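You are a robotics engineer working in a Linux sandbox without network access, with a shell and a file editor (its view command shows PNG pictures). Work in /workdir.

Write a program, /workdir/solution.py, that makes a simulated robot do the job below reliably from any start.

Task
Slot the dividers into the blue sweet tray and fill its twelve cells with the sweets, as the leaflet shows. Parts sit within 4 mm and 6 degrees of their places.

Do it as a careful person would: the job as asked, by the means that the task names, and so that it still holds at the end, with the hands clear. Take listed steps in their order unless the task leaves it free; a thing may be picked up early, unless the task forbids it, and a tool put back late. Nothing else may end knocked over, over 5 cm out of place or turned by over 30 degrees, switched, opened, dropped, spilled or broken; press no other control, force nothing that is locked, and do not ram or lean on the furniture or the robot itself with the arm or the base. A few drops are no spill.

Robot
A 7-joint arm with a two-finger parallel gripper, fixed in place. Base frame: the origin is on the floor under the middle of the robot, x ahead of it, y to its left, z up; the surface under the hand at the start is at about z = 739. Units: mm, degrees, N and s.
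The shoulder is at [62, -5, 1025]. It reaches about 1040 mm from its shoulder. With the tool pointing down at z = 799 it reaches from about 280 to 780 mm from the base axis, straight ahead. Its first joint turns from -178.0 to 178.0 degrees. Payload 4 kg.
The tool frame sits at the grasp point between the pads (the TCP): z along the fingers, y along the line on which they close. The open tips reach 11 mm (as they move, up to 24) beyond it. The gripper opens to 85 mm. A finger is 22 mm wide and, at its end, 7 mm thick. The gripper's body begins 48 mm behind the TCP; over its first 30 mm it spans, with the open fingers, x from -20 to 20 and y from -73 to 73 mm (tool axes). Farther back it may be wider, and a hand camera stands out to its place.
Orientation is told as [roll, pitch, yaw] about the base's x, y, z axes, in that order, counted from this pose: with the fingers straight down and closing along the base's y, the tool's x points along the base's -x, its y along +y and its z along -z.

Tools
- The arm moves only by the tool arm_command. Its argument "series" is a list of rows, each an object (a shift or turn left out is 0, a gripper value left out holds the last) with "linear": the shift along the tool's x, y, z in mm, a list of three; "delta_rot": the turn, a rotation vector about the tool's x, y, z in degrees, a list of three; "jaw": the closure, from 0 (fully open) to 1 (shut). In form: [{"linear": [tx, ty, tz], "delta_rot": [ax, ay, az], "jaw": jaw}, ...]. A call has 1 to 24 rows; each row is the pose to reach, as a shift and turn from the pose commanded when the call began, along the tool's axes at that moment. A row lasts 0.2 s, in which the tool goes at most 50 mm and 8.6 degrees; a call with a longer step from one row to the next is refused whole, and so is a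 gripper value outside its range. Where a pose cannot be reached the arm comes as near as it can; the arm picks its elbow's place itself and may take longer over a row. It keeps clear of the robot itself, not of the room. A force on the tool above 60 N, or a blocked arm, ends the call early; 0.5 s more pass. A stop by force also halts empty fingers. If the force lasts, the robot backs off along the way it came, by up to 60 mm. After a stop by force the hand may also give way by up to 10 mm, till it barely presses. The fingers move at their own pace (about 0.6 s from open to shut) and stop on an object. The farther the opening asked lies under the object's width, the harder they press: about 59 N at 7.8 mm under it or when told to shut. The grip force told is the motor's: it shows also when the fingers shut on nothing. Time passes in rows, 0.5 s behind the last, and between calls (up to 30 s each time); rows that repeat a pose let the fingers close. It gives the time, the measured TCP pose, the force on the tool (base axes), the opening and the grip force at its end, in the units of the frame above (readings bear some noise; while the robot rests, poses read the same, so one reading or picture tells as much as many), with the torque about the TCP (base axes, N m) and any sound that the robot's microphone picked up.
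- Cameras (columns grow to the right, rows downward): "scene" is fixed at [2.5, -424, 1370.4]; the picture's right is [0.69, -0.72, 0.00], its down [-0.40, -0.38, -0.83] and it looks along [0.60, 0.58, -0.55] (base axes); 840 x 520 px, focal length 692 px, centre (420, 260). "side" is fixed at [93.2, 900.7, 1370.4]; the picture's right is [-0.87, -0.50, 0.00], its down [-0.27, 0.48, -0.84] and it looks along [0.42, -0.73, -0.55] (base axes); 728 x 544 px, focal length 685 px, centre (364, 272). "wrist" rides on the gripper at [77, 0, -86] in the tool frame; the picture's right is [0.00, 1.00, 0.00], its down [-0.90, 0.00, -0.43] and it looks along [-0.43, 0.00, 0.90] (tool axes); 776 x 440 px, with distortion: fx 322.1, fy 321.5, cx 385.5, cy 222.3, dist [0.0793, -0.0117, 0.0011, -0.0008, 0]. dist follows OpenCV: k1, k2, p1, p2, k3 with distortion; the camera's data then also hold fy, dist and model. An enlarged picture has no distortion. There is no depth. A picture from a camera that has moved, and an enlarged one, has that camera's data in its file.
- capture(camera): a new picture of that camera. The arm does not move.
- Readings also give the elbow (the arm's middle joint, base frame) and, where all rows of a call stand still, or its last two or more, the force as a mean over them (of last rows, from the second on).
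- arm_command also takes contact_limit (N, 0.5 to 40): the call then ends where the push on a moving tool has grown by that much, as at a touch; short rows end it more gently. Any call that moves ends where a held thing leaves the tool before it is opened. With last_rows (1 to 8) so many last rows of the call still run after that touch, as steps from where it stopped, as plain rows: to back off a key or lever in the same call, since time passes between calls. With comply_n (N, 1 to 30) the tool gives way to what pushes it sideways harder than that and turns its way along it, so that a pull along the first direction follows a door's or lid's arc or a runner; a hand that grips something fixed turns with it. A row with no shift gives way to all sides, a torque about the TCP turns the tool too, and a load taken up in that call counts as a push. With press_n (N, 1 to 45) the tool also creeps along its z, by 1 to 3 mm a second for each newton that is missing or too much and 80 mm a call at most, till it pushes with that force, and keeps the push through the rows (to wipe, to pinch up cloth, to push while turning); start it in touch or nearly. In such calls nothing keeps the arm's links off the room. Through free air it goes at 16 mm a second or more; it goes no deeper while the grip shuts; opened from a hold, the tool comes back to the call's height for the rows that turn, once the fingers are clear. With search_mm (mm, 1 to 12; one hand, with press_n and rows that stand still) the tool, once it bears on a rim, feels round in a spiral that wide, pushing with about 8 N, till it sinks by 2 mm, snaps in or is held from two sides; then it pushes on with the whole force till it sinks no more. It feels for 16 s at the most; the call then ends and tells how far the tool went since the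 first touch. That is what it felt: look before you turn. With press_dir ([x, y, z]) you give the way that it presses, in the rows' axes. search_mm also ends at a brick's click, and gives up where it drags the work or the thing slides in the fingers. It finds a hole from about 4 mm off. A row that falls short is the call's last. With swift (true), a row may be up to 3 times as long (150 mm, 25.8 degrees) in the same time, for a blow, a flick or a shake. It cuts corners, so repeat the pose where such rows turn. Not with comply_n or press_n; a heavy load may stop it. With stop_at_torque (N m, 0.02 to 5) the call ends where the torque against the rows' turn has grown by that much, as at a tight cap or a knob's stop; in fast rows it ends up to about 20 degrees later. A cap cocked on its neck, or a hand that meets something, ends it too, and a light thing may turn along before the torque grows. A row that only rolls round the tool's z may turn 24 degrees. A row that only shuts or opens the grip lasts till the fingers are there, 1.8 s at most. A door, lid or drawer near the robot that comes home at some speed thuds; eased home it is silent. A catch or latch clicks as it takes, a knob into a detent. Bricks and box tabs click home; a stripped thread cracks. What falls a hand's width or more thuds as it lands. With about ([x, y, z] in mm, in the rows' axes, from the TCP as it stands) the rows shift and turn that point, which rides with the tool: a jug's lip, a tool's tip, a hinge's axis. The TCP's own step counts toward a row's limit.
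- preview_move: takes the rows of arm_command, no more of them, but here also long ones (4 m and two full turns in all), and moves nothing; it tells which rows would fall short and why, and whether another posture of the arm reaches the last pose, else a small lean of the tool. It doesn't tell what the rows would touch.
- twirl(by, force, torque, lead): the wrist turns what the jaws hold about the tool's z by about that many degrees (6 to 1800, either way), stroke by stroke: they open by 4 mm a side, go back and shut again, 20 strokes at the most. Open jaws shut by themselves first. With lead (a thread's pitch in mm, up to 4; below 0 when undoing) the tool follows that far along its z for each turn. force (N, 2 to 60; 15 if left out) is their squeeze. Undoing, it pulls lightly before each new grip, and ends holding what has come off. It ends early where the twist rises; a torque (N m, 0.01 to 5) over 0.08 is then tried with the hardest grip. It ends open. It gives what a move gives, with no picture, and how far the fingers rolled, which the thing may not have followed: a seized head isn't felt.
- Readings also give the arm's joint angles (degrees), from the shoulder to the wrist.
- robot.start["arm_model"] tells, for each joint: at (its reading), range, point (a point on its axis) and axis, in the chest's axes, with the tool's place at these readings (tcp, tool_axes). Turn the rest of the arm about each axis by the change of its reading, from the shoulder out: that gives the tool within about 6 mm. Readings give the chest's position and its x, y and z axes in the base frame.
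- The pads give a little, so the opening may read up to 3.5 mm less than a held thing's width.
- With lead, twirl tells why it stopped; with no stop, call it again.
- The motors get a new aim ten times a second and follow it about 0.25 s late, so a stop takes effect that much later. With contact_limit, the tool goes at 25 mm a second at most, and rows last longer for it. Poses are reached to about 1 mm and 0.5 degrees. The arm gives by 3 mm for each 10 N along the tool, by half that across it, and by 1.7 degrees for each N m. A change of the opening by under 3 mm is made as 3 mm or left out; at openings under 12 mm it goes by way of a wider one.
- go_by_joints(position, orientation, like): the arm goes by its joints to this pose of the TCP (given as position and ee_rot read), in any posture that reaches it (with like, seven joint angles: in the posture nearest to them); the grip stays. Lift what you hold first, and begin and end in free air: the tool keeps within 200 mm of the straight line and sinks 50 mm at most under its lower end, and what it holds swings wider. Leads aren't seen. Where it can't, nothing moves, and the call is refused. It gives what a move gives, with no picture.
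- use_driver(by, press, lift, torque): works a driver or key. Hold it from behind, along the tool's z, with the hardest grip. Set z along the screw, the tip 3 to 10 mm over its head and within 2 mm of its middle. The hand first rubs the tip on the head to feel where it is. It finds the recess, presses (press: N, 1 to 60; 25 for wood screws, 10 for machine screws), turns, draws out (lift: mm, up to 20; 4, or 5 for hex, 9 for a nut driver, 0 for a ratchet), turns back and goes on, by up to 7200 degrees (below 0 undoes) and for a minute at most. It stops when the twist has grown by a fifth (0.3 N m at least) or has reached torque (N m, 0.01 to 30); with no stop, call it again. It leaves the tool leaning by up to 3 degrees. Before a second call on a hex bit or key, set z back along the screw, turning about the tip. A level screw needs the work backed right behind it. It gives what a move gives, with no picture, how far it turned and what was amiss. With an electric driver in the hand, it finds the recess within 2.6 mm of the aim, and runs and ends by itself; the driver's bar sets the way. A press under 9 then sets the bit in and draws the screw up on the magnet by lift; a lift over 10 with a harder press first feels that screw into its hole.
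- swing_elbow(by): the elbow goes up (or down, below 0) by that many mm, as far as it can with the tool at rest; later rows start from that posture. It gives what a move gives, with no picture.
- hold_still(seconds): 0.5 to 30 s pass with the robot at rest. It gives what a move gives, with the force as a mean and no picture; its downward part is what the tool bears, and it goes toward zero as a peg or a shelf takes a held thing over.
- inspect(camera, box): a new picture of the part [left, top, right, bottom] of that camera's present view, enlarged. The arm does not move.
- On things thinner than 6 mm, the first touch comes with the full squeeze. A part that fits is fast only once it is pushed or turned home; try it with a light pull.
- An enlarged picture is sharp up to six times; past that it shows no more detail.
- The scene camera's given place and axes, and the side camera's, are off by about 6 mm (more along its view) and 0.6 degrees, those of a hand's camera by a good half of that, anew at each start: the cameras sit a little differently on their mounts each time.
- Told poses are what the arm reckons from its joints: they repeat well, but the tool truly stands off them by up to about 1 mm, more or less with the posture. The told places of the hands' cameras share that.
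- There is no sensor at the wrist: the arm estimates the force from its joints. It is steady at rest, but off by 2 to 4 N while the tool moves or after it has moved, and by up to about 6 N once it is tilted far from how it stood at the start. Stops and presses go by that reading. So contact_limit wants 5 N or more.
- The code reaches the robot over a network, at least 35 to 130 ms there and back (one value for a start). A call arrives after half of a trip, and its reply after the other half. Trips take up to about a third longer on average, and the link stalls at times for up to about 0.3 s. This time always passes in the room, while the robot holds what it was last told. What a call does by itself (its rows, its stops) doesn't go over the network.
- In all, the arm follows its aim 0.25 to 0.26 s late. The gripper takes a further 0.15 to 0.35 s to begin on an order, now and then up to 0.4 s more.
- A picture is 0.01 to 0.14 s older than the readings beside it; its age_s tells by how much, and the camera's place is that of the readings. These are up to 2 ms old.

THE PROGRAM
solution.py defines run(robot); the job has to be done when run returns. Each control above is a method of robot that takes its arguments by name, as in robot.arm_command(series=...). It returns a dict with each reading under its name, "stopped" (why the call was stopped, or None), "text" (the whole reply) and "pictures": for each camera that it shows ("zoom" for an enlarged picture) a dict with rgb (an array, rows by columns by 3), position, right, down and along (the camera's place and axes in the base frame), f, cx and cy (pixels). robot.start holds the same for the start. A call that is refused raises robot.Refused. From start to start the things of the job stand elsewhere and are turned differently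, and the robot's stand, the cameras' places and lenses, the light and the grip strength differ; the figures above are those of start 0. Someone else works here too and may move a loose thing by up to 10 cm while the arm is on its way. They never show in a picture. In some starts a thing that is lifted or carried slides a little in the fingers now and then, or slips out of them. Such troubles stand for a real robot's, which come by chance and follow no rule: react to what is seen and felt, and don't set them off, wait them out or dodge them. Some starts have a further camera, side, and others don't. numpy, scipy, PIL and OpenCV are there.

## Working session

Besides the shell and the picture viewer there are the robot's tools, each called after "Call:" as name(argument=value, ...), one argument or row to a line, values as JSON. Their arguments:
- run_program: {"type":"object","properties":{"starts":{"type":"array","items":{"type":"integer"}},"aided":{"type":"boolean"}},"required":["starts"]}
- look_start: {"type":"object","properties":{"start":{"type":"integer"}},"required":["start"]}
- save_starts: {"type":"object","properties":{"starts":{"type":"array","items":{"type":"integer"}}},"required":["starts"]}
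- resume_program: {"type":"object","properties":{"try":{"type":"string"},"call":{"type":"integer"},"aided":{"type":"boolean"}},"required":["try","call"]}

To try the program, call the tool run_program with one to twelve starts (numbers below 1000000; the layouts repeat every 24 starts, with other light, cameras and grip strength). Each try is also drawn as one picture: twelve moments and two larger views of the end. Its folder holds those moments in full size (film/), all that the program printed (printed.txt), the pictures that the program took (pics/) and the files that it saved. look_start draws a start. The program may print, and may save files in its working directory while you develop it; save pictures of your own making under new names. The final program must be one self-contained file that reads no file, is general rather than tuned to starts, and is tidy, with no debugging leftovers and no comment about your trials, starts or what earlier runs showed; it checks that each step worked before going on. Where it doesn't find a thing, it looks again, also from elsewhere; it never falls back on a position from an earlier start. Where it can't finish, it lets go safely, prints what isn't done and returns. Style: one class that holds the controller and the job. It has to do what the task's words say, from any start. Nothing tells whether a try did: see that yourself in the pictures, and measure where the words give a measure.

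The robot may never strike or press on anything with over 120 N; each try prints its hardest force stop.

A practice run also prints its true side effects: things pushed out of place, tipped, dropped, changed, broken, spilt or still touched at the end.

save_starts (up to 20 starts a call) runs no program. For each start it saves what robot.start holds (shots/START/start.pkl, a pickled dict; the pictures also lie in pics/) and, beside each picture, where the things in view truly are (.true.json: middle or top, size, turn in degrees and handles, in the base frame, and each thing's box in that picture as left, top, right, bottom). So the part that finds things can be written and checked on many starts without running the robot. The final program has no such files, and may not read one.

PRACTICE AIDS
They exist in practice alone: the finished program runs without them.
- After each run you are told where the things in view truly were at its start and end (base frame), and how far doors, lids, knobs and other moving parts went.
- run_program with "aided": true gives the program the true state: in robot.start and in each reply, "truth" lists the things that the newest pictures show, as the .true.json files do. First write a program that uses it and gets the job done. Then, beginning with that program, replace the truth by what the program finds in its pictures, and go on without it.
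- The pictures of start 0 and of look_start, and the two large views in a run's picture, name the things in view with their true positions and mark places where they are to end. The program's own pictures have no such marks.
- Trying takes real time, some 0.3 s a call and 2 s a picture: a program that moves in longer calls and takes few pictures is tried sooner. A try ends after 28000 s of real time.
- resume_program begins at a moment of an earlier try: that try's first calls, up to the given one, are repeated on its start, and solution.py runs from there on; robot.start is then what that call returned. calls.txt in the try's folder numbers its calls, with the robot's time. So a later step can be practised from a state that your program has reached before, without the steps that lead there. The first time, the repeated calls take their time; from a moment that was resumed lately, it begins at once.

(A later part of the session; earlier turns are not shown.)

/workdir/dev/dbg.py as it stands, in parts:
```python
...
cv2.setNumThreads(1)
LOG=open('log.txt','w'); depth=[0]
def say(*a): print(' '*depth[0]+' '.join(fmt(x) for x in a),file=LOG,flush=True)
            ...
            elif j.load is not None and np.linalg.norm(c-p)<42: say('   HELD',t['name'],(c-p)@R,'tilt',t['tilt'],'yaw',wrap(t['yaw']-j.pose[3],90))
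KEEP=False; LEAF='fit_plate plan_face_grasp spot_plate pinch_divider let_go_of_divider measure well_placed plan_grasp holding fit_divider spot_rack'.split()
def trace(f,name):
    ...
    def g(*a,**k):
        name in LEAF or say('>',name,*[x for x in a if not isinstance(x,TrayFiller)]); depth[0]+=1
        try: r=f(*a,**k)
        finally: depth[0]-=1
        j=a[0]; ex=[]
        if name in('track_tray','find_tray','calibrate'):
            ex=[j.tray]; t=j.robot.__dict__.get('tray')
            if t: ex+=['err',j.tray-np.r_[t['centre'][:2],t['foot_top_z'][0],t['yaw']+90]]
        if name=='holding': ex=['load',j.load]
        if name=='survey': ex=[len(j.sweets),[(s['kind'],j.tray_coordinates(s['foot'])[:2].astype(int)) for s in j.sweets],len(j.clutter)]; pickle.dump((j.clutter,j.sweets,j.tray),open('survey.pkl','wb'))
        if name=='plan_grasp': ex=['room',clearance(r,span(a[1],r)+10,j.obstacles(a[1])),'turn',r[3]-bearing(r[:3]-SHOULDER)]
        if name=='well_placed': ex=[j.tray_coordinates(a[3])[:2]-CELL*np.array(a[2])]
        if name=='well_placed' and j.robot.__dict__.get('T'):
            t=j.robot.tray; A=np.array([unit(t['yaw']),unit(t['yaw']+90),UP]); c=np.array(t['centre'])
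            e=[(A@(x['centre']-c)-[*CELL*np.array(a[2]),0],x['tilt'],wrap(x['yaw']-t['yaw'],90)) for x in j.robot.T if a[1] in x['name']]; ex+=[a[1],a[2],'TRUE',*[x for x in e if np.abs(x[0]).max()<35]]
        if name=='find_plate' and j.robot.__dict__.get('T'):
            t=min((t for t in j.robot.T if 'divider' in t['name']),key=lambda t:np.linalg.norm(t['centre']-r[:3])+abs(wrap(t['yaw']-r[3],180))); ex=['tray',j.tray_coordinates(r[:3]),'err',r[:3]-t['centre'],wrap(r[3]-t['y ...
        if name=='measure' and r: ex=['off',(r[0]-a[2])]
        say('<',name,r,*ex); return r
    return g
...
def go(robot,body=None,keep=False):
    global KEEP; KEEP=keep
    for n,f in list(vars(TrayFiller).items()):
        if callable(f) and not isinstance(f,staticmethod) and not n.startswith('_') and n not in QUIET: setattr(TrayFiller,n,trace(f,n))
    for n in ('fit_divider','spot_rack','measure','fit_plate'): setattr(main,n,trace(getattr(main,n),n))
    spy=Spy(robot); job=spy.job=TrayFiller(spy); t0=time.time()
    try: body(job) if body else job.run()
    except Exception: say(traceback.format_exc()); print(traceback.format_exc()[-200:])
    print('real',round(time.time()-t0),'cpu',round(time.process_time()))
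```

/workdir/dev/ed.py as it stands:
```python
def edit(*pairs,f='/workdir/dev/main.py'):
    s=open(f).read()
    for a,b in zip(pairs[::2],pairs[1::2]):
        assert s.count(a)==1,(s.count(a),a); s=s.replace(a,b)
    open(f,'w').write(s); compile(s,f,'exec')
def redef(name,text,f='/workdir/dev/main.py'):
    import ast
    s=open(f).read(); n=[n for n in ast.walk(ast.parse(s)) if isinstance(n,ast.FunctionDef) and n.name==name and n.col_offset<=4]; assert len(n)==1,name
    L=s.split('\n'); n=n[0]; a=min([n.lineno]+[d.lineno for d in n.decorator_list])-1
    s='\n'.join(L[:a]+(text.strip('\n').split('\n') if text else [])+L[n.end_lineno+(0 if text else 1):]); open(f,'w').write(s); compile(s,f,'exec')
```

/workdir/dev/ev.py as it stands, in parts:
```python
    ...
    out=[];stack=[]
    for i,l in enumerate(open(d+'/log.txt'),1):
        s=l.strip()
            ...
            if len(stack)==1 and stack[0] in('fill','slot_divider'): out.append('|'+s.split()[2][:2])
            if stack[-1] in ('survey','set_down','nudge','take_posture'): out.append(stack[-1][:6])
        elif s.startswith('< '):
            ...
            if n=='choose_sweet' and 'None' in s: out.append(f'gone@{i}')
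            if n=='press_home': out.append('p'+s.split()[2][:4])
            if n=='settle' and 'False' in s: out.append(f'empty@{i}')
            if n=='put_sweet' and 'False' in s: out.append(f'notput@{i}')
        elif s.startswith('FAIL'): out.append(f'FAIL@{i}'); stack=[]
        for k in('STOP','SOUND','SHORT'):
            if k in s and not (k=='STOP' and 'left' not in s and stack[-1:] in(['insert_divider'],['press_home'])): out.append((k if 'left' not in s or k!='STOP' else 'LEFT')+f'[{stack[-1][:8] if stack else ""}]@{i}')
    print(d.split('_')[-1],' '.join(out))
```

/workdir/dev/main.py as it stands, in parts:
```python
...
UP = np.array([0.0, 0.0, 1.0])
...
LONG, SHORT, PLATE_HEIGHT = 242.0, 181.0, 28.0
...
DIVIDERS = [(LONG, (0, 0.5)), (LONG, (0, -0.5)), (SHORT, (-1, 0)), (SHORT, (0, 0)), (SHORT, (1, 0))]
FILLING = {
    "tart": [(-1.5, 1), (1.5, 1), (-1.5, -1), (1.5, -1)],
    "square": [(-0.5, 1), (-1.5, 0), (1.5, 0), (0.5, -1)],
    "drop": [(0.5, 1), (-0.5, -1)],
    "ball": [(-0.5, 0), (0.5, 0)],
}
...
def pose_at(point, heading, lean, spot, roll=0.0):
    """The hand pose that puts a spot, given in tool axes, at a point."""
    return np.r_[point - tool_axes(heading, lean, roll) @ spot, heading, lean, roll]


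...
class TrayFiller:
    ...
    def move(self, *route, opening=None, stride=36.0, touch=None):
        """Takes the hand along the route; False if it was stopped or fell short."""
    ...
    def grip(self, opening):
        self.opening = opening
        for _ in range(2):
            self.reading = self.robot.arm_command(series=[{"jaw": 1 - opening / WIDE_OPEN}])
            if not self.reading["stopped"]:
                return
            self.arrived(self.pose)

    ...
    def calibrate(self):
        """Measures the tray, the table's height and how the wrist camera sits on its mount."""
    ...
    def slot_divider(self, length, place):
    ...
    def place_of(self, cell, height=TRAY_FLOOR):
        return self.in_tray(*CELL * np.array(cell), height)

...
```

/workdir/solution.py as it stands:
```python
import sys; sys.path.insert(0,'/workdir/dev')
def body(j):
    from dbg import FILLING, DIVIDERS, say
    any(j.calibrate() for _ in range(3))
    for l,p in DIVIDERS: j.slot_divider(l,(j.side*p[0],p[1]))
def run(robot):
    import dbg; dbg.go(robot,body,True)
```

Call:
run_program(
  starts=[4,8,16,19,20,23],
  aided=true,
)

```text
start 4: the program ran to its end; ended at 191 s after 105 calls; force stops 0; side effects: none; picture: runs/029_start4/film.png
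truly, at the start (base frame, mm): blue sweet tray middle [654.0, 291.0, 749.0], turned -62.0 degrees; long divider middle [500.0, 222.0, 753.0], turned -56.0 degrees; long divider middle [524.0, 238.0, 753.0], turned -56.0 degrees; short divider middle [427.0, 173.0, 753.0], turned -56.0 degrees; short divider middle [452.0, 190.0, 753.0], turned -56.0 degrees; short divider middle [476.0, 206.0, 753.0], turned -56.0 degrees; coconut tart middle [383.0, 497.0, 745.0], turned -155.0 degrees; coconut drop middle [559.0, 559.0, 748.0], turned 78.0 degrees; pink coconut square middle [579.0, 458.0, 748.0], turned -64.0 degrees; coconut tart middle [453.0, 539.0, 745.0], turned -12.0 degrees; pink coconut square middle [360.0, 366.0, 748.0], turned -93.0 degrees; tamarind ball middle [410.0, 422.0, 749.0], turned 114.0 degrees; tamarind ball middle [504.0, 64.0, 749.0], turned -79.0 degrees; pink coconut square middle [785.0, 113.0, 748.0], turned -154.0 degrees; coconut tart middle [861.0, 255.0, 745.0], turned 66.0 degrees; pink coconut square middle [669.0, 7.0, 748.0], turned 104.0 degrees
truly, at the end (base frame, mm): blue sweet tray middle [655.0, 290.0, 749.0], turned -62.0 degrees; long divider middle [628.0, 276.0, 752.0], turned -62.0 degrees; long divider middle [683.0, 304.0, 752.0], turned -62.0 degrees; short divider middle [627.0, 344.0, 752.0], turned 28.0 degrees; short divider middle [656.0, 290.0, 752.0], turned 27.0 degrees; short divider middle [684.0, 236.0, 752.0], turned 27.0 degrees; coconut tart middle [383.0, 497.0, 745.0], turned -155.0 degrees; coconut drop middle [559.0, 559.0, 748.0], turned 78.0 degrees; pink coconut square middle [579.0, 458.0, 748.0], turned -64.0 degrees; coconut tart middle [453.0, 539.0, 745.0], turned -12.0 degrees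; pink coconut square middle [360.0, 366.0, 748.0], turned -93.0 degrees; tamarind ball middle [410.0, 422.0, 749.0], turned 114.0 degrees; tamarind ball middle [504.0, 64.0, 749.0], turned -79.0 degrees; pink coconut square middle [785.0, 113.0, 748.0], turned -154.0 degrees; coconut tart middle [861.0, 255.0, 745.0], turned 66.0 degrees; pink coconut square middle [669.0, 7.0, 748.0], turned 104.0 degrees
real 171 cpu 4

start 8: the program ran to its end; ended at 194 s after 105 calls; force stops 0; side effects: none; picture: runs/029_start8/film.png
truly, at the start (base frame, mm): blue sweet tray middle [714.0, 24.0, 764.0], turned -102.0 degrees; long divider middle [548.0, 40.0, 768.0], turned -92.0 degrees; long divider middle [577.0, 39.0, 768.0], turned -92.0 degrees; short divider middle [461.0, 43.0, 768.0], turned -92.0 degrees; short divider middle [490.0, 42.0, 768.0], turned -92.0 degrees; short divider middle [519.0, 41.0, 768.0], turned -92.0 degrees; coconut tart middle [827.0, 251.0, 760.0], turned 96.0 degrees; coconut drop middle [472.0, 205.0, 763.0], turned 20.0 degrees; pink coconut square middle [740.0, 222.0, 763.0], turned -9.0 degrees; coconut tart middle [753.0, 296.0, 760.0], turned -7.0 degrees; pink coconut square middle [592.0, 210.0, 763.0], turned 179.0 degrees; tamarind ball middle [668.0, 225.0, 764.0], turned -113.0 degrees; tamarind ball middle [761.0, -164.0, 764.0], turned 77.0 degrees; pink coconut square middle [568.0, -140.0, 763.0], turned -7.0 degrees; coconut tart middle [547.0, -200.0, 760.0], turned 171.0 degrees; pink coconut square middle [822.0, -199.0, 763.0], turned 38.0 degrees
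truly, at the end (base frame, mm): blue sweet tray middle [714.0, 24.0, 764.0], turned -102.0 degrees; long divider middle [685.0, 31.0, 767.0], turned -102.0 degrees; long divider middle [744.0, 17.0, 767.0], turned -102.0 degrees; short divider middle [702.0, -36.0, 767.0], turned 168.0 degrees; short divider middle [715.0, 24.0, 767.0], turned 168.0 degrees; short divider middle [727.0, 83.0, 767.0], turned 168.0 degrees; coconut tart middle [827.0, 251.0, 760.0], turned 96.0 degrees; coconut drop middle [472.0, 205.0, 763.0], turned 20.0 degrees; pink coconut square middle [740.0, 222.0, 763.0], turned -9.0 degrees; coconut tart middle [753.0, 296.0, 760.0], turned -7.0 degrees; pink coconut square middle [592.0, 210.0, 763.0], turned 179.0 degrees; tamarind ball middle [668.0, 225.0, 764.0], turned -113.0 degrees; tamarind ball middle [761.0, -164.0, 764.0], turned 77.0 degrees; pink coconut square middle [568.0, -140.0, 763.0], turned -7.0 degrees; coconut tart middle [547.0, -200.0, 760.0], turned 171.0 degrees; pink coconut square middle [822.0, -199.0, 763.0], turned 38.0 degrees
real 172 cpu 4

start 16: the program ran to its end; ended at 192 s after 105 calls; force stops 0; side effects: none; picture: runs/029_start16/film.png
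truly, at the start (base frame, mm): blue sweet tray middle [670.0, -37.0, 755.0], turned -102.0 degrees; long divider middle [520.0, 11.0, 759.0], turned -106.0 degrees; long divider middle [548.0, 4.0, 759.0], turned -106.0 degrees; short divider middle [437.0, 35.0, 759.0], turned -106.0 degrees; short divider middle [465.0, 27.0, 759.0], turned -106.0 degrees; short divider middle [492.0, 19.0, 759.0], turned -106.0 degrees; coconut tart middle [463.0, 170.0, 751.0], turned 74.0 degrees; coconut drop middle [892.0, 202.0, 754.0], turned -68.0 degrees; pink coconut square middle [528.0, 173.0, 754.0], turned 179.0 degrees; coconut tart middle [642.0, 253.0, 751.0], turned -148.0 degrees; pink coconut square middle [529.0, 245.0, 754.0], turned 160.0 degrees; tamarind ball middle [747.0, 162.0, 755.0], turned -56.0 degrees; tamarind ball middle [613.0, -299.0, 755.0], turned -51.0 degrees; pink coconut square middle [672.0, -205.0, 754.0], turned -97.0 degrees; coconut tart middle [385.0, -205.0, 751.0], turned 98.0 degrees; pink coconut square middle [685.0, -278.0, 754.0], turned -99.0 degrees
truly, at the end (base frame, mm): blue sweet tray middle [671.0, -37.0, 755.0], turned -102.0 degrees; long divider middle [642.0, -30.0, 758.0], turned -102.0 degrees; long divider middle [701.0, -43.0, 758.0], turned -102.0 degrees; short divider middle [659.0, -96.0, 758.0], turned 167.0 degrees; short divider middle [671.0, -36.0, 758.0], turned 168.0 degrees; short divider middle [685.0, 24.0, 758.0], turned 168.0 degrees; coconut tart middle [463.0, 170.0, 751.0], turned 74.0 degrees; coconut drop middle [892.0, 202.0, 754.0], turned -68.0 degrees; pink coconut square middle [528.0, 173.0, 754.0], turned 179.0 degrees; coconut tart middle [642.0, 253.0, 751.0], turned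 -148.0 degrees; pink coconut square middle [529.0, 245.0, 754.0], turned 160.0 degrees; tamarind ball middle [747.0, 162.0, 755.0], turned -56.0 degrees; tamarind ball middle [613.0, -299.0, 755.0], turned -51.0 degrees; pink coconut square middle [672.0, -205.0, 754.0], turned -97.0 degrees; coconut tart middle [385.0, -205.0, 751.0], turned 98.0 degrees; pink coconut square middle [685.0, -278.0, 754.0], turned -99.0 degrees
real 168 cpu 4

start 19: the program ran to its end; ended at 210 s after 108 calls; force stops 0; side effects: none; picture: runs/029_start19/film.png
truly, at the start (base frame, mm): blue sweet tray middle [430.0, 569.0, 749.0], turned 1.0 degrees; long divider middle [419.0, 387.0, 753.0], turned -5.0 degrees; long divider middle [422.0, 416.0, 753.0], turned -5.0 degrees; short divider middle [411.0, 300.0, 753.0], turned -5.0 degrees; short divider middle [413.0, 329.0, 753.0], turned -5.0 degrees; short divider middle [416.0, 358.0, 753.0], turned -5.0 degrees; coconut tart middle [132.0, 370.0, 745.0], turned 175.0 degrees; coconut drop middle [249.0, 296.0, 748.0], turned -176.0 degrees; pink coconut square middle [180.0, 688.0, 748.0], turned -27.0 degrees; coconut tart middle [223.0, 564.0, 745.0], turned 57.0 degrees; pink coconut square middle [214.0, 355.0, 748.0], turned -79.0 degrees; tamarind ball middle [257.0, 472.0, 749.0], turned -105.0 degrees; tamarind ball middle [590.0, 400.0, 749.0], turned -56.0 degrees; pink coconut square middle [653.0, 545.0, 748.0], turned 150.0 degrees; coconut tart middle [639.0, 625.0, 745.0], turned 56.0 degrees; pink coconut square middle [633.0, 476.0, 748.0], turned -51.0 degrees
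truly, at the end (base frame, mm): blue sweet tray middle [432.0, 572.0, 749.0], turned 2.0 degrees; long divider middle [433.0, 542.0, 752.0], turned 2.0 degrees; long divider middle [431.0, 603.0, 752.0], turned 2.0 degrees; short divider middle [371.0, 570.0, 752.0], turned 92.0 degrees; short divider middle [432.0, 572.0, 752.0], turned 92.0 degrees; short divider middle [493.0, 574.0, 752.0], turned 92.0 degrees; coconut tart middle [132.0, 370.0, 745.0], turned 175.0 degrees; coconut drop middle [249.0, 296.0, 748.0], turned -176.0 degrees; pink coconut square middle [180.0, 688.0, 748.0], turned -27.0 degrees; coconut tart middle [223.0, 564.0, 745.0], turned 57.0 degrees; pink coconut square middle [214.0, 355.0, 748.0], turned -79.0 degrees; tamarind ball middle [257.0, 472.0, 749.0], turned -105.0 degrees; tamarind ball middle [590.0, 400.0, 749.0], turned -56.0 degrees; pink coconut square middle [653.0, 545.0, 748.0], turned 150.0 degrees; coconut tart middle [639.0, 625.0, 745.0], turned 56.0 degrees; pink coconut square middle [633.0, 476.0, 748.0], turned -51.0 degrees
real 186 cpu 3

start 20: the program ran to its end; ended at 194 s after 107 calls; force stops 0; side effects: none; picture: runs/029_start20/film.png
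truly, at the start (base frame, mm): blue sweet tray middle [738.0, 155.0, 754.0], turned -102.0 degrees; long divider middle [563.0, 169.0, 758.0], turned -104.0 degrees; long divider middle [591.0, 161.0, 758.0], turned -104.0 degrees; short divider middle [479.0, 190.0, 758.0], turned -104.0 degrees; short divider middle [507.0, 183.0, 758.0], turned -104.0 degrees; short divider middle [535.0, 176.0, 758.0], turned -104.0 degrees; coconut tart middle [939.0, 294.0, 750.0], turned -44.0 degrees; coconut drop middle [625.0, 334.0, 753.0], turned -176.0 degrees; pink coconut square middle [533.0, 362.0, 752.0], turned 66.0 degrees; coconut tart middle [716.0, 373.0, 750.0], turned 169.0 degrees; pink coconut square middle [565.0, 463.0, 752.0], turned -32.0 degrees; tamarind ball middle [872.0, 347.0, 754.0], turned -39.0 degrees; tamarind ball middle [655.0, -3.0, 754.0], turned -172.0 degrees; pink coconut square middle [502.0, -42.0, 752.0], turned 43.0 degrees; coconut tart middle [767.0, -60.0, 750.0], turned -8.0 degrees; pink coconut square middle [700.0, -153.0, 752.0], turned -20.0 degrees
truly, at the end (base frame, mm): blue sweet tray middle [741.0, 155.0, 754.0], turned -102.0 degrees; long divider middle [711.0, 163.0, 757.0], turned -102.0 degrees; long divider middle [770.0, 150.0, 757.0], turned -102.0 degrees; short divider middle [728.0, 97.0, 757.0], turned 168.0 degrees; short divider middle [741.0, 156.0, 757.0], turned 168.0 degrees; short divider middle [754.0, 216.0, 757.0], turned 168.0 degrees; coconut tart middle [939.0, 294.0, 750.0], turned -44.0 degrees; coconut drop middle [625.0, 334.0, 753.0], turned -176.0 degrees; pink coconut square middle [533.0, 362.0, 752.0], turned 66.0 degrees; coconut tart middle [716.0, 373.0, 750.0], turned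 169.0 degrees; pink coconut square middle [565.0, 463.0, 752.0], turned -32.0 degrees; tamarind ball middle [872.0, 347.0, 754.0], turned -39.0 degrees; tamarind ball middle [655.0, -3.0, 754.0], turned -172.0 degrees; pink coconut square middle [502.0, -42.0, 752.0], turned 43.0 degrees; coconut tart middle [767.0, -60.0, 750.0], turned -8.0 degrees; pink coconut square middle [700.0, -153.0, 752.0], turned -20.0 degrees
real 173 cpu 4

start 23: the program ran to its end; ended at 196 s after 106 calls; force stops 0; side effects: none; picture: runs/029_start23/film.png
truly, at the start (base frame, mm): blue sweet tray middle [686.0, 30.0, 751.0], turned -103.0 degrees; long divider middle [520.0, 61.0, 755.0], turned -101.0 degrees; long divider middle [549.0, 55.0, 755.0], turned -101.0 degrees; short divider middle [435.0, 77.0, 755.0], turned -101.0 degrees; short divider middle [463.0, 71.0, 755.0], turned -101.0 degrees; short divider middle [492.0, 66.0, 755.0], turned -101.0 degrees; coconut tart middle [623.0, 339.0, 747.0], turned -25.0 degrees; coconut drop middle [719.0, 209.0, 750.0], turned 90.0 degrees; pink coconut square middle [712.0, 292.0, 750.0], turned -164.0 degrees; coconut tart middle [556.0, 246.0, 747.0], turned -87.0 degrees; pink coconut square middle [918.0, 281.0, 750.0], turned 25.0 degrees; tamarind ball middle [638.0, 222.0, 751.0], turned 25.0 degrees; tamarind ball middle [660.0, -278.0, 751.0], turned -81.0 degrees; pink coconut square middle [689.0, -179.0, 750.0], turned -158.0 degrees; coconut tart middle [420.0, -95.0, 747.0], turned -2.0 degrees; pink coconut square middle [378.0, -183.0, 750.0], turned 23.0 degrees
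truly, at the end (base frame, mm): blue sweet tray middle [686.0, 30.0, 751.0], turned -103.0 degrees; long divider middle [657.0, 37.0, 754.0], turned -103.0 degrees; long divider middle [716.0, 24.0, 754.0], turned -103.0 degrees; short divider middle [673.0, -29.0, 754.0], turned 167.0 degrees; short divider middle [686.0, 30.0, 754.0], turned 167.0 degrees; short divider middle [701.0, 90.0, 754.0], turned 167.0 degrees; coconut tart middle [623.0, 339.0, 747.0], turned -25.0 degrees; coconut drop middle [719.0, 209.0, 750.0], turned 90.0 degrees; pink coconut square middle [712.0, 292.0, 750.0], turned -164.0 degrees; coconut tart middle [556.0, 246.0, 747.0], turned -87.0 degrees; pink coconut square middle [918.0, 281.0, 750.0], turned 25.0 degrees; tamarind ball middle [638.0, 222.0, 751.0], turned 25.0 degrees; tamarind ball middle [660.0, -278.0, 751.0], turned -81.0 degrees; pink coconut square middle [689.0, -179.0, 750.0], turned -158.0 degrees; coconut tart middle [420.0, -95.0, 747.0], turned -2.0 degrees; pink coconut square middle [378.0, -183.0, 750.0], turned 23.0 degrees
real 176 cpu 3
```

```bash
cd /workdir && python dev/ev.py 029; for s in 019_start4 019_start8 021_start16 021_start19 021_start20 021_start23 018_start4; do echo $s; grep -n -B3 -m1 "left" runs/$s/log.txt | sed 's/  */ /g' | cut -c1-130 | sed 's/ j \[.*\]//'; done; grep -c "left" runs/019_start*/log.txt runs/021_start*/log.txt runs/018*/log.txt | sed 's#runs/##; s#/log.txt##; s/_start/_/' | tr '\n' ' '; dev/L 029 20 44 62 130
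```

```text
start4 take_p |24 p0.03 |24 p0.42 |18 SHORT[take_div]@111 p-0.0 |18 p-0.0 |18 p-0.3
start8 take_p |24 p1.08 |24 SHORT[take_div]@70 p0.77 |18 p0.67 |18 p0.77 |18 p0.87
start16 take_p SHORT[calibrat]@16 |24 p0.35 |24 p0.25 |18 p0.35 |18 p0.35 |18 p0.45
start19 take_p SHORT[calibrat]@16 |24 SHORT[find_div]@26 p-0.0 |24 SHORT[take_div]@72 p-0.2 |18 p-0.0 |18 p-0.1 |18 SHORT[take_div]@196 p-0.0
start20 take_p SHORT[calibrat]@16 |24 SHORT[find_div]@26 p1.3 |24 p1.04 |18 p1.22 |18 p0.94 |18 SHORT[take_div]@195 p0.84
start23 take_p SHORT[calibrat]@16 |24 p0.46 |24 p0.36 |18 p0.56 |18 p0.35 |18 SHORT[take_div]@194 p0.45
019_start4
134- #68 arm 9 t 129.4 [451.1 189.4 808.4] F [-0.5 -0.9 -0.5] op 16.4 0.1 
135- #69 arm 2 t 131.6 [450.9 188.7 772.7] F [0.7 0.2 0.4] op 16.4 0.1 
136- #70 arm 1 t 132.7 [450.9 188.7 772.7] F [0.8 0.3 0.2] op 2.5 71.8 
137: #71 arm 5 t 134.0 [450.9 188.3 818.9] F [ 0.3 -0.9 0.6] op 0 57.3 STOP stopped in row 5: the held 
019_start8
67- #37 arm 5 t 73.0 [547.6 40.1 833.1] F [-0.4 0.6 0. ] op 2.3 31.2 
68- < take_divider [547.5 40.2 788.4 88.1 0. ]
69- > insert_divider 242.0 (0 -0.5) 90.0 0 2
70: #38 arm 8 t 74.5 [649.3 58.2 832.1] F [-0.8 1.8 0.9] op 0 29.6 STOP stopped in row 6: the held thin
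021_start16
104- #56 arm 9 t 107.5 [492.7 19.7 813.6] F [-0.4 1.1 -1.7] op 16.0 0.2 
105- #57 arm 2 t 109.6 [492.4 20.1 779.7] F [1.2 0.1 1. ] op 16.0 0.1 
106- #58 arm 1 t 110.9 [492.3 20.1 779.7] F [1.1 0.4 1.1] op 2.4 88.1 
107: #59 arm 5 t 112.2 [492.3 19.3 824.6] F [ 0. 0.2 -0.2] op 0 76.0 STOP stopped in row 5: the held t
021_start19
183- #99 arm 8 t 196.4 [410.8 300.5 809.4] F [-1.4 0.1 0.2] op 16.3 0.1 
184- #100 arm 2 t 198.7 [410.2 300.1 773.7] F [-0.2 -0.6 1.5] op 16.3 0.1 
185- #101 arm 1 t 199.9 [410.2 300. 773.9] F [-0.3 -0.6 1.7] op 2.4 47.4 
186: #102 arm 5 t 201.6 [410.8 300.4 818.6] F [-0.3 -1.9 -1.6] op 0 42.8 STOP stopped in row 5: the he
021_start20
67- #37 arm 9 t 70.9 [563.2 169.2 813.6] F [-0.3 -0.3 -1. ] op 16.0 0 
68- #38 arm 2 t 73.1 [562.7 169.3 777.8] F [-0.1 0.9 -1.2] op 15.6 0.2 
69- #39 arm 1 t 74.4 [562.7 169.3 777.7] F [ 0. 1. -1.3] op 2.5 67.9 
70: #40 arm 5 t 75.9 [562.5 168.7 823.2] F [ 0.5 0. -2.2] op 0 59.0 STOP stopped in row 5: the held thing 
021_start23
68- #38 arm 9 t 74.2 [520.4 61. 810. ] F [-0.4 -1.5 1.9] op 16.1 0.1 
69- #39 arm 2 t 76.3 [519.9 60.8 775.2] F [ 1.7 0.3 -0.2] op 16.1 0 
70- #40 arm 1 t 77.7 [520. 60.8 775.3] F [ 1.8 0.2 -0.3] op 2.5 70.0 
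71: #41 arm 5 t 79.2 [520.3 60.5 820.6] F [ 0.3 -0.9 -0.3] op 0 57.2 STOP stopped in row 5: the held thin
018_start4
93- #45 arm 9 t 88.6 [476. 205. 808.7] F [-1.4 0.4 1.7] op 16.1 0.1 
94- #46 arm 2 t 90.7 [476.1 205.2 773.4] F [ 0. -1.4 0. ] op 16.1 0.1 
95- #47 arm 1 t 91.9 [476.1 205.2 773.5] F [-0.1 -1.4 0.2] op 2.5 72.2 
96: #48 arm 5 t 93.3 [475.5 205. 818.9] F [-1.5 -0.8 -1.8] op 0 61.9 STOP stopped in row 5: the held 
019_0:0 019_1:2 019_10:3 019_11:3 019_2:2 019_3:2 019_4:4 019_5:3 019_6:0 019_7:2 019_8:1 019_9:1 021_12:0 021_13:4 021_14:1 021_15:1 021_16:4 021_17:2 021_18:2 021_19:1 021_20:1 021_21:1 021_22:1 021_23:1 018_0:1 018_1:0 018_2:1 018_3:0 018_4:1 018_5:1 018_6:0 018_7:4  #25 arm 3 [767.5 145.1 816.2] F [0.3 0.3 -0.2] op 2.5 68.0 j [7 69 -3 30 -5 77 70] 
 #26 arm 20 [768.4 146.1 776.3] F [-2.4 0. 3.5] op 2.5 68.2 j [5 71 -5 34 -6 70 73] 
 < insert_divider True
 #27 arm 1 [768.4 146. 776.2] F [-0.3 0.5 -0.8] op 16.0 0 j [5 71 -5 34 -6 70 73] 
 #28 arm 6 [767.8 145.9 812.3] F [-0.9 0.7 -0.1] op 16.0 0 j [5 68 -5 33 -6 74 72] 
 #29 arm 1 [767.8 145.9 812.3] F [-0.8 0.8 -0.2] op 0 58.7 j [5 68 -5 32 -6 74 72] 
 < holding False load None
 < pinch_divider False
 < let_go_of_divider True
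 > press_home [765.3 133.9 769.1] 78.0 12
 #30 arm 5 [766.1 137.3 812.1] F [0.1 0.1 -1.8] op 0 58.8 j [4 68 -5 34 -6 73 73] 
 #31 arm 7 [766.3 137.2 796.] F [-3.4 -0.4 6.4] op 0 63.9 j [4 69 -5 35 -6 71 73] 
 #32 arm 2 [766.5 137.3 808.9] F [-0.2 0.7 0.] op 0 58.9 j [4 68 -5 34 -6 73 73] 
 < press_home 1.3
 > find_tray
 #33 arm 20 [656.5 173.2 947.6] F [0.1 1.3 -1.4] op 85.1 0 j [42 35 32 85 -8 41 -25] 
 #34 cap
 < find_tray view [739.1 155.6 737.6 -11.9] err [0.1 0.6 -1.4 0.1]
 > divider_seated view 242.0 (0 0.5)
```

```bash
cd /workdir/dev && cat > drop.py <<'EOF'
import sys; sys.path.insert(0,'/workdir/dev')
def body(j):
    from dbg import FILLING, DIVIDERS, say, np, pose_at, UP, LONG, traceback
    rng=np.random.default_rng(int(j.reading['position'][0]*10+j.robot.start['pictures']['scene']['rgb'].mean()*100))
    any(j.calibrate() for _ in range(3))
    take=j.take_divider
    def dropping(slot,lean):
        take(slot,lean)
        if j.held:
            goal=pose_at(j.place_of(p,88),j.tray[3]+90*j.side*(l==LONG),lean,np.zeros(3))
            d=0 if rng.random()<0.5 else rng.uniform(10,125); f=d/np.linalg.norm((goal-j.pose)[:3])
            if d: j.move(j.pose+min(f,1)*(goal-j.pose))
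            else: j.move(j.pose+np.r_[rng.normal(size=2),0,0,0,0])
            say('DROP',d); j.held=j.load=None; j.grip(14); j.reading=j.robot.hold_still(seconds=1)
    j.take_divider=dropping
    for l,p in DIVIDERS:
        p=(j.side*p[0],p[1]); j.slot_divider(l,p)
def run(robot):
    import dbg; dbg.go(robot,body,True)
EOF
cp drop.py ../solution.py; python - <<'EOF'
from ed import *
edit("if k in s and not","if k in s and ' swi ' not in s and not","('survey','set_down','nudge','take_posture'): out.append(stack[-1][:6])","('survey','set_down','nudge','take_posture','drag'): out.append(stack[-1][:6])",
"            if n=='press_home'","            if n in('take_by_faces','take_by_edges'): out.append(n[8:]+(f'NO@{i}' if 'False' in s or 'None' in s else ''))\n            if n=='insert_divider' and 'True' not in s: out.append(f'notin@{i}')\n            if n=='fit_plate' and stack[-1:]==['find_plate']: sc=s.split()[2][1:]\n            if n=='find_plate': out.append(f'pl@{i}({sc},t'+s.split()[-1]+')')\n            if n=='press_home'",
"        elif s.startswith('FAIL')","        elif s.startswith('DROP'): out.append('D'+s.split()[1].split('.')[0])\n        elif s.startswith('RuntimeE'): out.append(s[13:60]+f'@{i}')\n        elif s.startswith('FAIL')",
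"['press_home']))","['press_home'],['drag']))",f='ev.py')
edit("'measure','fit_plate')","'measure','fit_plate','spot_plate')"," spot_plate pinch"," pinch","        say('<',name,r,*ex); return r","        if name!='fit_plate' or not hush[0]: say('<',name,r,*ex)\n        return r","        try: r=f(*a,**k)\n        finally: depth[0]-=1","        hush[0]+=name=='spot_plate'\n        try: r=f(*a,**k)\n        finally: depth[0]-=1; hush[0]-=name=='spot_plate'","depth=[0]","depth=[0]; hush=[0]",f='dbg.py')
EOF
```

```text
(no output)
```

Call:
run_program(
  starts=[4,19,20,23],
  aided=true,
)

```text
start 4: the program ran to its end; ended at 1109 s after 673 calls; force stops 0; side effects: none; picture: runs/030_start4/film.png
truly, at the start (base frame, mm): blue sweet tray middle [654.0, 291.0, 749.0], turned -62.0 degrees; long divider middle [500.0, 222.0, 753.0], turned -56.0 degrees; long divider middle [524.0, 238.0, 753.0], turned -56.0 degrees; short divider middle [427.0, 173.0, 753.0], turned -56.0 degrees; short divider middle [452.0, 190.0, 753.0], turned -56.0 degrees; short divider middle [476.0, 206.0, 753.0], turned -56.0 degrees; coconut tart middle [383.0, 497.0, 745.0], turned -155.0 degrees; coconut drop middle [559.0, 559.0, 748.0], turned 78.0 degrees; pink coconut square middle [579.0, 458.0, 748.0], turned -64.0 degrees; coconut tart middle [453.0, 539.0, 745.0], turned -12.0 degrees; pink coconut square middle [360.0, 366.0, 748.0], turned -93.0 degrees; tamarind ball middle [410.0, 422.0, 749.0], turned 114.0 degrees; tamarind ball middle [504.0, 64.0, 749.0], turned -79.0 degrees; pink coconut square middle [785.0, 113.0, 748.0], turned -154.0 degrees; coconut tart middle [861.0, 255.0, 745.0], turned 66.0 degrees; pink coconut square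 middle [669.0, 7.0, 748.0], turned 104.0 degrees
truly, at the end (base frame, mm): blue sweet tray middle [669.0, 292.0, 749.0], turned -63.0 degrees; long divider middle [642.0, 278.0, 752.0], turned -63.0 degrees; long divider middle [696.0, 306.0, 752.0], turned -63.0 degrees; short divider middle [641.0, 346.0, 752.0], turned 27.0 degrees; short divider middle [436.0, 179.0, 749.0], turned -56.0 degrees; short divider middle [669.0, 292.0, 752.0], turned -153.0 degrees; coconut tart middle [383.0, 497.0, 745.0], turned -155.0 degrees; coconut drop middle [559.0, 559.0, 748.0], turned 78.0 degrees; pink coconut square middle [579.0, 458.0, 748.0], turned -64.0 degrees; coconut tart middle [453.0, 539.0, 745.0], turned -12.0 degrees; pink coconut square middle [360.0, 366.0, 748.0], turned -93.0 degrees; tamarind ball middle [410.0, 422.0, 749.0], turned 114.0 degrees; tamarind ball middle [504.0, 64.0, 749.0], turned -79.0 degrees; pink coconut square middle [785.0, 113.0, 748.0], turned -154.0 degrees; coconut tart middle [861.0, 255.0, 745.0], turned 66.0 degrees; pink coconut square middle [669.0, 7.0, 748.0], turned 104.0 degrees
real 1030 cpu 170

start 19: the program ran to its end; ended at 1069 s after 626 calls; force stops 0; side effects: none; picture: runs/030_start19/film.png
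truly, at the start (base frame, mm): blue sweet tray middle [430.0, 569.0, 749.0], turned 1.0 degrees; long divider middle [419.0, 387.0, 753.0], turned -5.0 degrees; long divider middle [422.0, 416.0, 753.0], turned -5.0 degrees; short divider middle [411.0, 300.0, 753.0], turned -5.0 degrees; short divider middle [413.0, 329.0, 753.0], turned -5.0 degrees; short divider middle [416.0, 358.0, 753.0], turned -5.0 degrees; coconut tart middle [132.0, 370.0, 745.0], turned 175.0 degrees; coconut drop middle [249.0, 296.0, 748.0], turned -176.0 degrees; pink coconut square middle [180.0, 688.0, 748.0], turned -27.0 degrees; coconut tart middle [223.0, 564.0, 745.0], turned 57.0 degrees; pink coconut square middle [214.0, 355.0, 748.0], turned -79.0 degrees; tamarind ball middle [257.0, 472.0, 749.0], turned -105.0 degrees; tamarind ball middle [590.0, 400.0, 749.0], turned -56.0 degrees; pink coconut square middle [653.0, 545.0, 748.0], turned 150.0 degrees; coconut tart middle [639.0, 625.0, 745.0], turned 56.0 degrees; pink coconut square middle [633.0, 476.0, 748.0], turned -51.0 degrees
truly, at the end (base frame, mm): blue sweet tray middle [437.0, 577.0, 749.0], turned 2.0 degrees; long divider middle [438.0, 546.0, 752.0], turned 2.0 degrees; long divider middle [436.0, 607.0, 752.0], turned 2.0 degrees; short divider middle [376.0, 574.0, 752.0], turned 92.0 degrees; short divider middle [437.0, 577.0, 752.0], turned 92.0 degrees; short divider middle [498.0, 579.0, 752.0], turned 92.0 degrees; coconut tart middle [132.0, 370.0, 745.0], turned 175.0 degrees; coconut drop middle [249.0, 296.0, 748.0], turned -176.0 degrees; pink coconut square middle [180.0, 688.0, 748.0], turned -27.0 degrees; coconut tart middle [223.0, 564.0, 745.0], turned 57.0 degrees; pink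 coconut square middle [214.0, 355.0, 748.0], turned -79.0 degrees; tamarind ball middle [257.0, 472.0, 749.0], turned -105.0 degrees; tamarind ball middle [590.0, 400.0, 749.0], turned -56.0 degrees; pink coconut square middle [653.0, 545.0, 748.0], turned 150.0 degrees; coconut tart middle [639.0, 625.0, 745.0], turned 56.0 degrees; pink coconut square middle [633.0, 476.0, 748.0], turned -51.0 degrees
real 990 cpu 163

start 20: the program ran to its end; ended at 480 s after 278 calls; force stops 0; side effects: none; picture: runs/030_start20/film.png
truly, at the start (base frame, mm): blue sweet tray middle [738.0, 155.0, 754.0], turned -102.0 degrees; long divider middle [563.0, 169.0, 758.0], turned -104.0 degrees; long divider middle [591.0, 161.0, 758.0], turned -104.0 degrees; short divider middle [479.0, 190.0, 758.0], turned -104.0 degrees; short divider middle [507.0, 183.0, 758.0], turned -104.0 degrees; short divider middle [535.0, 176.0, 758.0], turned -104.0 degrees; coconut tart middle [939.0, 294.0, 750.0], turned -44.0 degrees; coconut drop middle [625.0, 334.0, 753.0], turned -176.0 degrees; pink coconut square middle [533.0, 362.0, 752.0], turned 66.0 degrees; coconut tart middle [716.0, 373.0, 750.0], turned 169.0 degrees; pink coconut square middle [565.0, 463.0, 752.0], turned -32.0 degrees; tamarind ball middle [872.0, 347.0, 754.0], turned -39.0 degrees; tamarind ball middle [655.0, -3.0, 754.0], turned -172.0 degrees; pink coconut square middle [502.0, -42.0, 752.0], turned 43.0 degrees; coconut tart middle [767.0, -60.0, 750.0], turned -8.0 degrees; pink coconut square middle [700.0, -153.0, 752.0], turned -20.0 degrees
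truly, at the end (base frame, mm): blue sweet tray middle [738.0, 155.0, 754.0], turned -102.0 degrees; long divider middle [563.0, 169.0, 758.0], turned -104.0 degrees; long divider middle [586.0, 163.0, 754.0], turned -104.0 degrees; short divider middle [478.0, 190.0, 758.0], turned -104.0 degrees; short divider middle [506.0, 183.0, 758.0], turned -104.0 degrees; short divider middle [534.0, 176.0, 758.0], turned -104.0 degrees; coconut tart middle [939.0, 294.0, 750.0], turned -44.0 degrees; coconut drop middle [625.0, 334.0, 753.0], turned -176.0 degrees; pink coconut square middle [533.0, 362.0, 752.0], turned 66.0 degrees; coconut tart middle [716.0, 373.0, 750.0], turned 169.0 degrees; pink coconut square middle [565.0, 463.0, 752.0], turned -32.0 degrees; tamarind ball middle [872.0, 347.0, 754.0], turned -39.0 degrees; tamarind ball middle [655.0, -3.0, 754.0], turned -172.0 degrees; pink coconut square middle [502.0, -42.0, 752.0], turned 43.0 degrees; coconut tart middle [767.0, -60.0, 750.0], turned -8.0 degrees; pink coconut square middle [700.0, -153.0, 752.0], turned -20.0 degrees
  File "/workdir/dev/main.py", line 1118, in retrieve_divider
    raise RuntimeError("a divider that has fallen could not be picked up")
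RuntimeError: a divider that has fallen could not be picked up

real 436 cpu 85

start 23: the program ran to its end; ended at 984 s after 616 calls; force stops 0; side effects: short divider2 is still touched; picture: runs/030_start23/film.png
truly, at the start (base frame, mm): blue sweet tray middle [686.0, 30.0, 751.0], turned -103.0 degrees; long divider middle [520.0, 61.0, 755.0], turned -101.0 degrees; long divider middle [549.0, 55.0, 755.0], turned -101.0 degrees; short divider middle [435.0, 77.0, 755.0], turned -101.0 degrees; short divider middle [463.0, 71.0, 755.0], turned -101.0 degrees; short divider middle [492.0, 66.0, 755.0], turned -101.0 degrees; coconut tart middle [623.0, 339.0, 747.0], turned -25.0 degrees; coconut drop middle [719.0, 209.0, 750.0], turned 90.0 degrees; pink coconut square middle [712.0, 292.0, 750.0], turned -164.0 degrees; coconut tart middle [556.0, 246.0, 747.0], turned -87.0 degrees; pink coconut square middle [918.0, 281.0, 750.0], turned 25.0 degrees; tamarind ball middle [638.0, 222.0, 751.0], turned 25.0 degrees; tamarind ball middle [660.0, -278.0, 751.0], turned -81.0 degrees; pink coconut square middle [689.0, -179.0, 750.0], turned -158.0 degrees; coconut tart middle [420.0, -95.0, 747.0], turned -2.0 degrees; pink coconut square middle [378.0, -183.0, 750.0], turned 23.0 degrees
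truly, at the end (base frame, mm): blue sweet tray middle [693.0, 33.0, 751.0], turned -105.0 degrees; long divider middle [663.0, 42.0, 754.0], turned -105.0 degrees; long divider middle [722.0, 25.0, 754.0], turned -105.0 degrees; short divider middle [434.0, 77.0, 755.0], turned -101.0 degrees; short divider middle [463.0, 71.0, 755.0], turned -101.0 degrees; short divider middle [709.0, 92.0, 801.0], turned 165.0 degrees; coconut tart middle [623.0, 339.0, 747.0], turned -25.0 degrees; coconut drop middle [719.0, 209.0, 750.0], turned 90.0 degrees; pink coconut square middle [712.0, 292.0, 750.0], turned -164.0 degrees; coconut tart middle [556.0, 246.0, 747.0], turned -87.0 degrees; pink coconut square middle [918.0, 281.0, 750.0], turned 25.0 degrees; tamarind ball middle [638.0, 222.0, 751.0], turned 25.0 degrees; tamarind ball middle [660.0, -278.0, 751.0], turned -81.0 degrees; pink coconut square middle [689.0, -179.0, 750.0], turned -158.0 degrees; coconut tart middle [420.0, -95.0, 747.0], turned -2.0 degrees; pink coconut square middle [378.0, -183.0, 750.0], turned 23.0 degrees
*a,**k)
           ~^^^^^^^^
  File "/workdir/dev/main.py", line 961, in slot_divider
    raise RuntimeError("a divider does not go into its slots")
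RuntimeError: a divider does not go into its slots

real 940 cpu 133
```

```bash
cd /workdir && python dev/ev.py 030
```

```text
start4 take_p |24 D0 survey pl@87(1.82,t110) drag pl@118(2.07,t90) drag pl@149(2.14,t90) drag pl@180(2.19,t90) drag pl@211(2.11,t90) drag pl@242(2.12,t90) drag pl@273(2.08,t90) edges pl@302(2.56,t90) STOP[take_by_]@313 faces p0.30 |24 LEFT[take_div]@362 survey pl@412(1.69,t0) faces p0.20 |18 D68 survey pl@524(2.23,t90) edges pl@553(2.53,t90) STOP[take_by_]@563 faces p-0.0 |18 D0 survey pl@664(1.58,t90) drag pl@695(1.7,t90) drag pl@726(1.75,t90) STOP[take_by_]@730 edgesNO@735 pl@758(1.65,t90) drag pl@789(1.59,t90) STOP[take_by_]@793 edgesNO@798 pl@821(1.66,t90) drag pl@852(1.52,t90) STOP[take_by_]@856 edgesNO@861 pl@899(1.8,t0) faces p0.08 |18 D41 survey pl@1010(2.03,t90) edges pl@1039(2.56,t90) STOP[take_by_]@1050 faces p0.08
start19 take_p |24 LEFT[take_div]@36 survey pl@86(1.94,t0) faces p0.14 |24 D35 survey pl@199(1.97,t0) faces p0.00 |18 D0 survey pl@328(2,t0) drag pl@359(2.07,t0) drag pl@405(2.05,t0) drag pl@451(2.01,t0) drag pl@497(2.09,t0) drag pl@528(1.58,t0) LEFT[take_by_]@536 facesNO@538 pl@575(1.99,t0) drag pl@621(2.06,t0) drag pl@652(1.64,t0) faces p0.08 |18 D0 survey pl@765(2.55,t90) STOP[lay_on_t]@776 edges pl@795(2.57,t90) STOP[take_by_]@805 faces p-0.1 |18 D0 survey pl@907(2.45,t90) edges pl@937(2.53,t90) STOP[take_by_]@947 faces p0.08
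start20 take_p |24 D0 survey pl@90(2.21,t90) drag pl@121(2.46,t90) drag pl@152(2.5,t90) drag pl@183(2.49,t90) drag pl@214(2.45,t90) drag pl@245(2.45,t90) drag pl@276(2.46,t90) drag pl@307(2.53,t90) drag pl@338(2.56,t90) drag pl@369(2.57,t90) drag pl@400(2.62,t90) drag pl@431(2.59,t90) drag  a divider that has fallen could not be picked @460
start23 take_p |24 D64 survey pl@90(2.11,t6) LEFT[take_by_]@98 facesNO@100 pl@122(2.11,t6) STOP[take_by_]@132 faces p0.71 |24 D0 survey pl@234(1.89,t0) STOP[take_by_]@244 faces notin@261 notin@271 survey pl@327(2.69,t90) STOP[take_by_]@338 faces notin@355 notin@365 survey pl@421(1.65,t90) facesNO@429 pl@452(1.79,t90) LEFT[take_by_]@457 facesNO@461 pl@484(2.65,t90) edges pl@513(2.67,t90) STOP[take_by_]@523 faces notin@540 p0.81 |18 D17 survey pl@634(1.61,t0) faces notin@661 notin@671 survey pl@728(2.53,t90) STOP[take_by_]@738 faces notin@755 notin@765 survey pl@821(2.54,t90) STOP[take_by_]@831 faces notin@848 notin@858 survey pl@915(2.52,t90) STOP[take_by_]@925 faces notin@942  a divider does not go into its slots@956
```

```bash
cd /workdir && F='s/ j \[.*\]//'; dev/L 030 20 90 97 | sed "$F"; dev/L 030 20 121 121;  echo; dev/L 030 23 327 367 | sed "$F"; echo; dev/L 030 19 328 331 | sed "$F"; dev/L 030 19 359 361; dev/L 030 4 664 667;  dev/L 030 4 726 735 | sed "$F"
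```

```text
 < find_plate [578.5 164.6 754.5 75.9 0.1 189.3] tray [24. -158.8 17.] err [1.5 0.6 0.5] -0.0771 tilt 90
 < plan_face_grasp (657.5 ([580.6 226. 779.3 76.1 -0.2 -47.5] 43.7))
 > plan_drag [578.5 164.6 754.5 75.9 0.1 189.3] 242.0 <16033>
 < plan_drag ([584.2 163.2 777.8 75.9 0. 0.] [19.4 -4.9 0.])
 > drag [584.2 163.2 777.8 75.9 0. 0.] [19.4 -4.9 0.]
 #65 arm 20 [584.1 162.9 817.7] F [0.1 -0.5 -0.1] op 0 55.6 
 #66 arm 17 [584.4 162.9 779.4] F [-0.6 0.5 0.] op 0 63.4 STOP stopped in row 16: the force on the tool chan
 #67 arm 8 [603.4 158.1 778.8] F [0.2 1. 0.] op 0 55.8 
 < find_plate [578.9 164.5 754.2 76. -0.1 184.6] tray [24. -158.2 16.7] err [0.9 0.5 0.2] 0.00808 tilt 90

 < find_plate [672.4 22. 768.7 -13.9 -1. -0.6] tray [12.6 -11.2 33.7] err [0.4 0. 0.7] 0.117 tilt 90
 < plan_face_grasp (12.9 ([668. 5.8 790.9 -12.4 1.8 57.] 43.0))
 > take_by_faces [672.4 22. 768.7 -13.9 -1. -0.6] [668. 5.8 790.9 -12.4 1.8 57.] 43.0 0
 #217 swi 0 [609.3 -50.6 871.3] F [1.5 1. -1.2] op 85.2 0.1 SHORT out of reach, approached as far as the arm can: row 1
 #218 arm 23 [665. -7.5 874.9] F [1.7 -1. -1.] op 42.8 0.1 
 #219 arm 22 [667.4 6.5 790.1] F [0.9 -1.6 -1.] op 42.8 0.1 
 #220 arm 1 [668.1 5.1 790.6] F [2. 1. 0.5] op 2.5 69.8 
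 < holding True load [0. 0. 38.]
 < pinch_divider True
 #221 arm 6 [668. 5.4 841.1] F [1.6 -1.2 -1.6] op 2.5 69.9 
 #222 arm 11 [669.7 4.5 824.5] F [0.7 0.4 -0.4] op 2.5 69.7 
 #223 arm 7 [670.2 4.3 810.2] F [0.7 -1.1 0.7] op 2.5 70.6 STOP stopped in row 7: the force on the tool chang
 #224 arm 1 [670.2 4.2 810.2] F [0.8 -1.2 0.1] op 12.7 0.2 
 #225 arm 3 [669.8 4.8 801.4] F [1.8 1. 2.1] op 12.7 0.1 
 #226 arm 1 [669.8 4.7 801.3] F [1.9 1. 2.] op 2.5 69.6 
 < holding True load [0. 0. 7.]
 < pinch_divider True
 #227 arm 3 [669.1 4.5 821.3] F [1.4 -0.1 0.7] op 2.5 70.3 
 < take_by_faces True
 < retrieve_divider None
 > insert_divider 242.0 (0 -0.5) 90.0 0 3.5
 #228 arm 17 [665.1 73.7 820.2] F [0.9 -1.8 -0.8] op 2.5 70.2 
 #229 cap
 HELD long divider [1.3 -0.4 20.2] tilt 1 yaw 0.301
 < track_tray True [685.6 31.5 734.9 -13.3] err [-0.4 -0.5 -1.1 -0.3]
 #230 arm 3 [655.6 37.2 813.9] F [0.9 1.8 -0.3] op 2.5 69.7 
 #231 arm 21 [657. 40.2 800.7] F [-1.6 -4.4 1.7] op 2.5 70.1 STOP stopped in row 9: the force on the tool chang
 < insert_divider False
 #232 arm 4 [657.5 43.3 820.9] F [0.2 -2. 0.3] op 2.5 70.1 
 > insert_divider 242.0 (0 -0.5) 90.0 0 3.5
 #233 arm 3 [663.7 75.1 819.] F [2. -1.8 0.7] op 2.5 70.1 
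 #234 cap
 HELD long divider [0.8 0. 20.] tilt 1 yaw 0.263
 < track_tray True [685.9 31.9 734.9 -13.3] err [-0.1 -0.1 -1.1 -0.3]
 #235 arm 3 [655.8 38.3 814.1] F [0.3 0. 0.2] op 2.5 69.8 
 #236 arm 21 [657. 40.8 801.1] F [1.3 -2.4 0.2] op 2.5 69.4 STOP stopped in row 9: the force on the tool chang
 < insert_divider False
 #237 arm 4 [656.9 41.2 822.1] F [2.1 1.5 -2.2] op 2.5 70.0 
 > lay_on_tray [676.2 34.2 767.4] 0 57

 < find_plate [466.8 601.8 752.8 1.8 0.5 90.1] tray [30.1 30.8 18.6] err [31.8 0.8 0.8] -0.178 tilt 0
 < plan_face_grasp (inf None)
 > plan_drag [466.8 601.8 752.8 1.8 0.5 90.1] 181.0 <12020>
 < plan_drag ([466.8 601.8 777. 1.8 0. 0.] [0.3 -10. 0.])
 < find_plate [469. 539.6 751.9 1.8 -1.2 90.] tray [30.2 -30.9 17.7] err [32. 0.6 -0.1] -0.199 tilt 0
 < plan_face_grasp (inf None)
 > plan_drag [469. 539.6 751.9 1.8 -1.2 90.] 181.0 <12020>
 < find_plate [440.4 181.5 750.2 -57. 0. 1.1] tray [-9.7 -249. 16.7] err [1.4 0.5 1.2] 0.0261 tilt 90
 < plan_face_grasp (2085.5 ([459. 122. 772.8 -57. -0. 57.] 44.4))
 > plan_drag [440.4 181.5 750.2 -57. 0. 1.1] 181.0 <17920>
 < plan_drag ([442.9 183.1 774.5 -57. 0. 0.] [-8.4 -5.5 0.])
 < find_plate [436.4 179.5 749.1 -57.3 -0.8 -2.2] tray [-9.8 -253.7 15.6] err [0.4 -0.5 0.1] -0.316 tilt 90
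 < plan_face_grasp (1665.7 ([457.9 122.4 776.5 -56.5 1.1 47.5] 49.3))
 > take_by_edges [436.4 179.5 749.1 -57.3 -0.8 -2.2] [436.2 179.7 767.6 122.7 -0.8 0.] 35.0
 #455 arm 20 [435.9 179.7 812.4] F [0.5 1.2 -0.2] op 34.7 0.1 
 #456 arm 13 [437.1 180.3 789.6] F [-2. 0. 0.5] op 34.7 0.1 STOP stopped in row 8: the force on the tool chang
 #457 arm 2 [436.4 179.3 790.1] F [-1. -1. -0.3] op 34.7 0.2 
 #458 arm 1 [436.5 179.4 790.2] F [-1.1 -1. -0.2] op 25.7 0.1 
 < holding False load None
 < pinch_divider False
 < take_by_edges None
```

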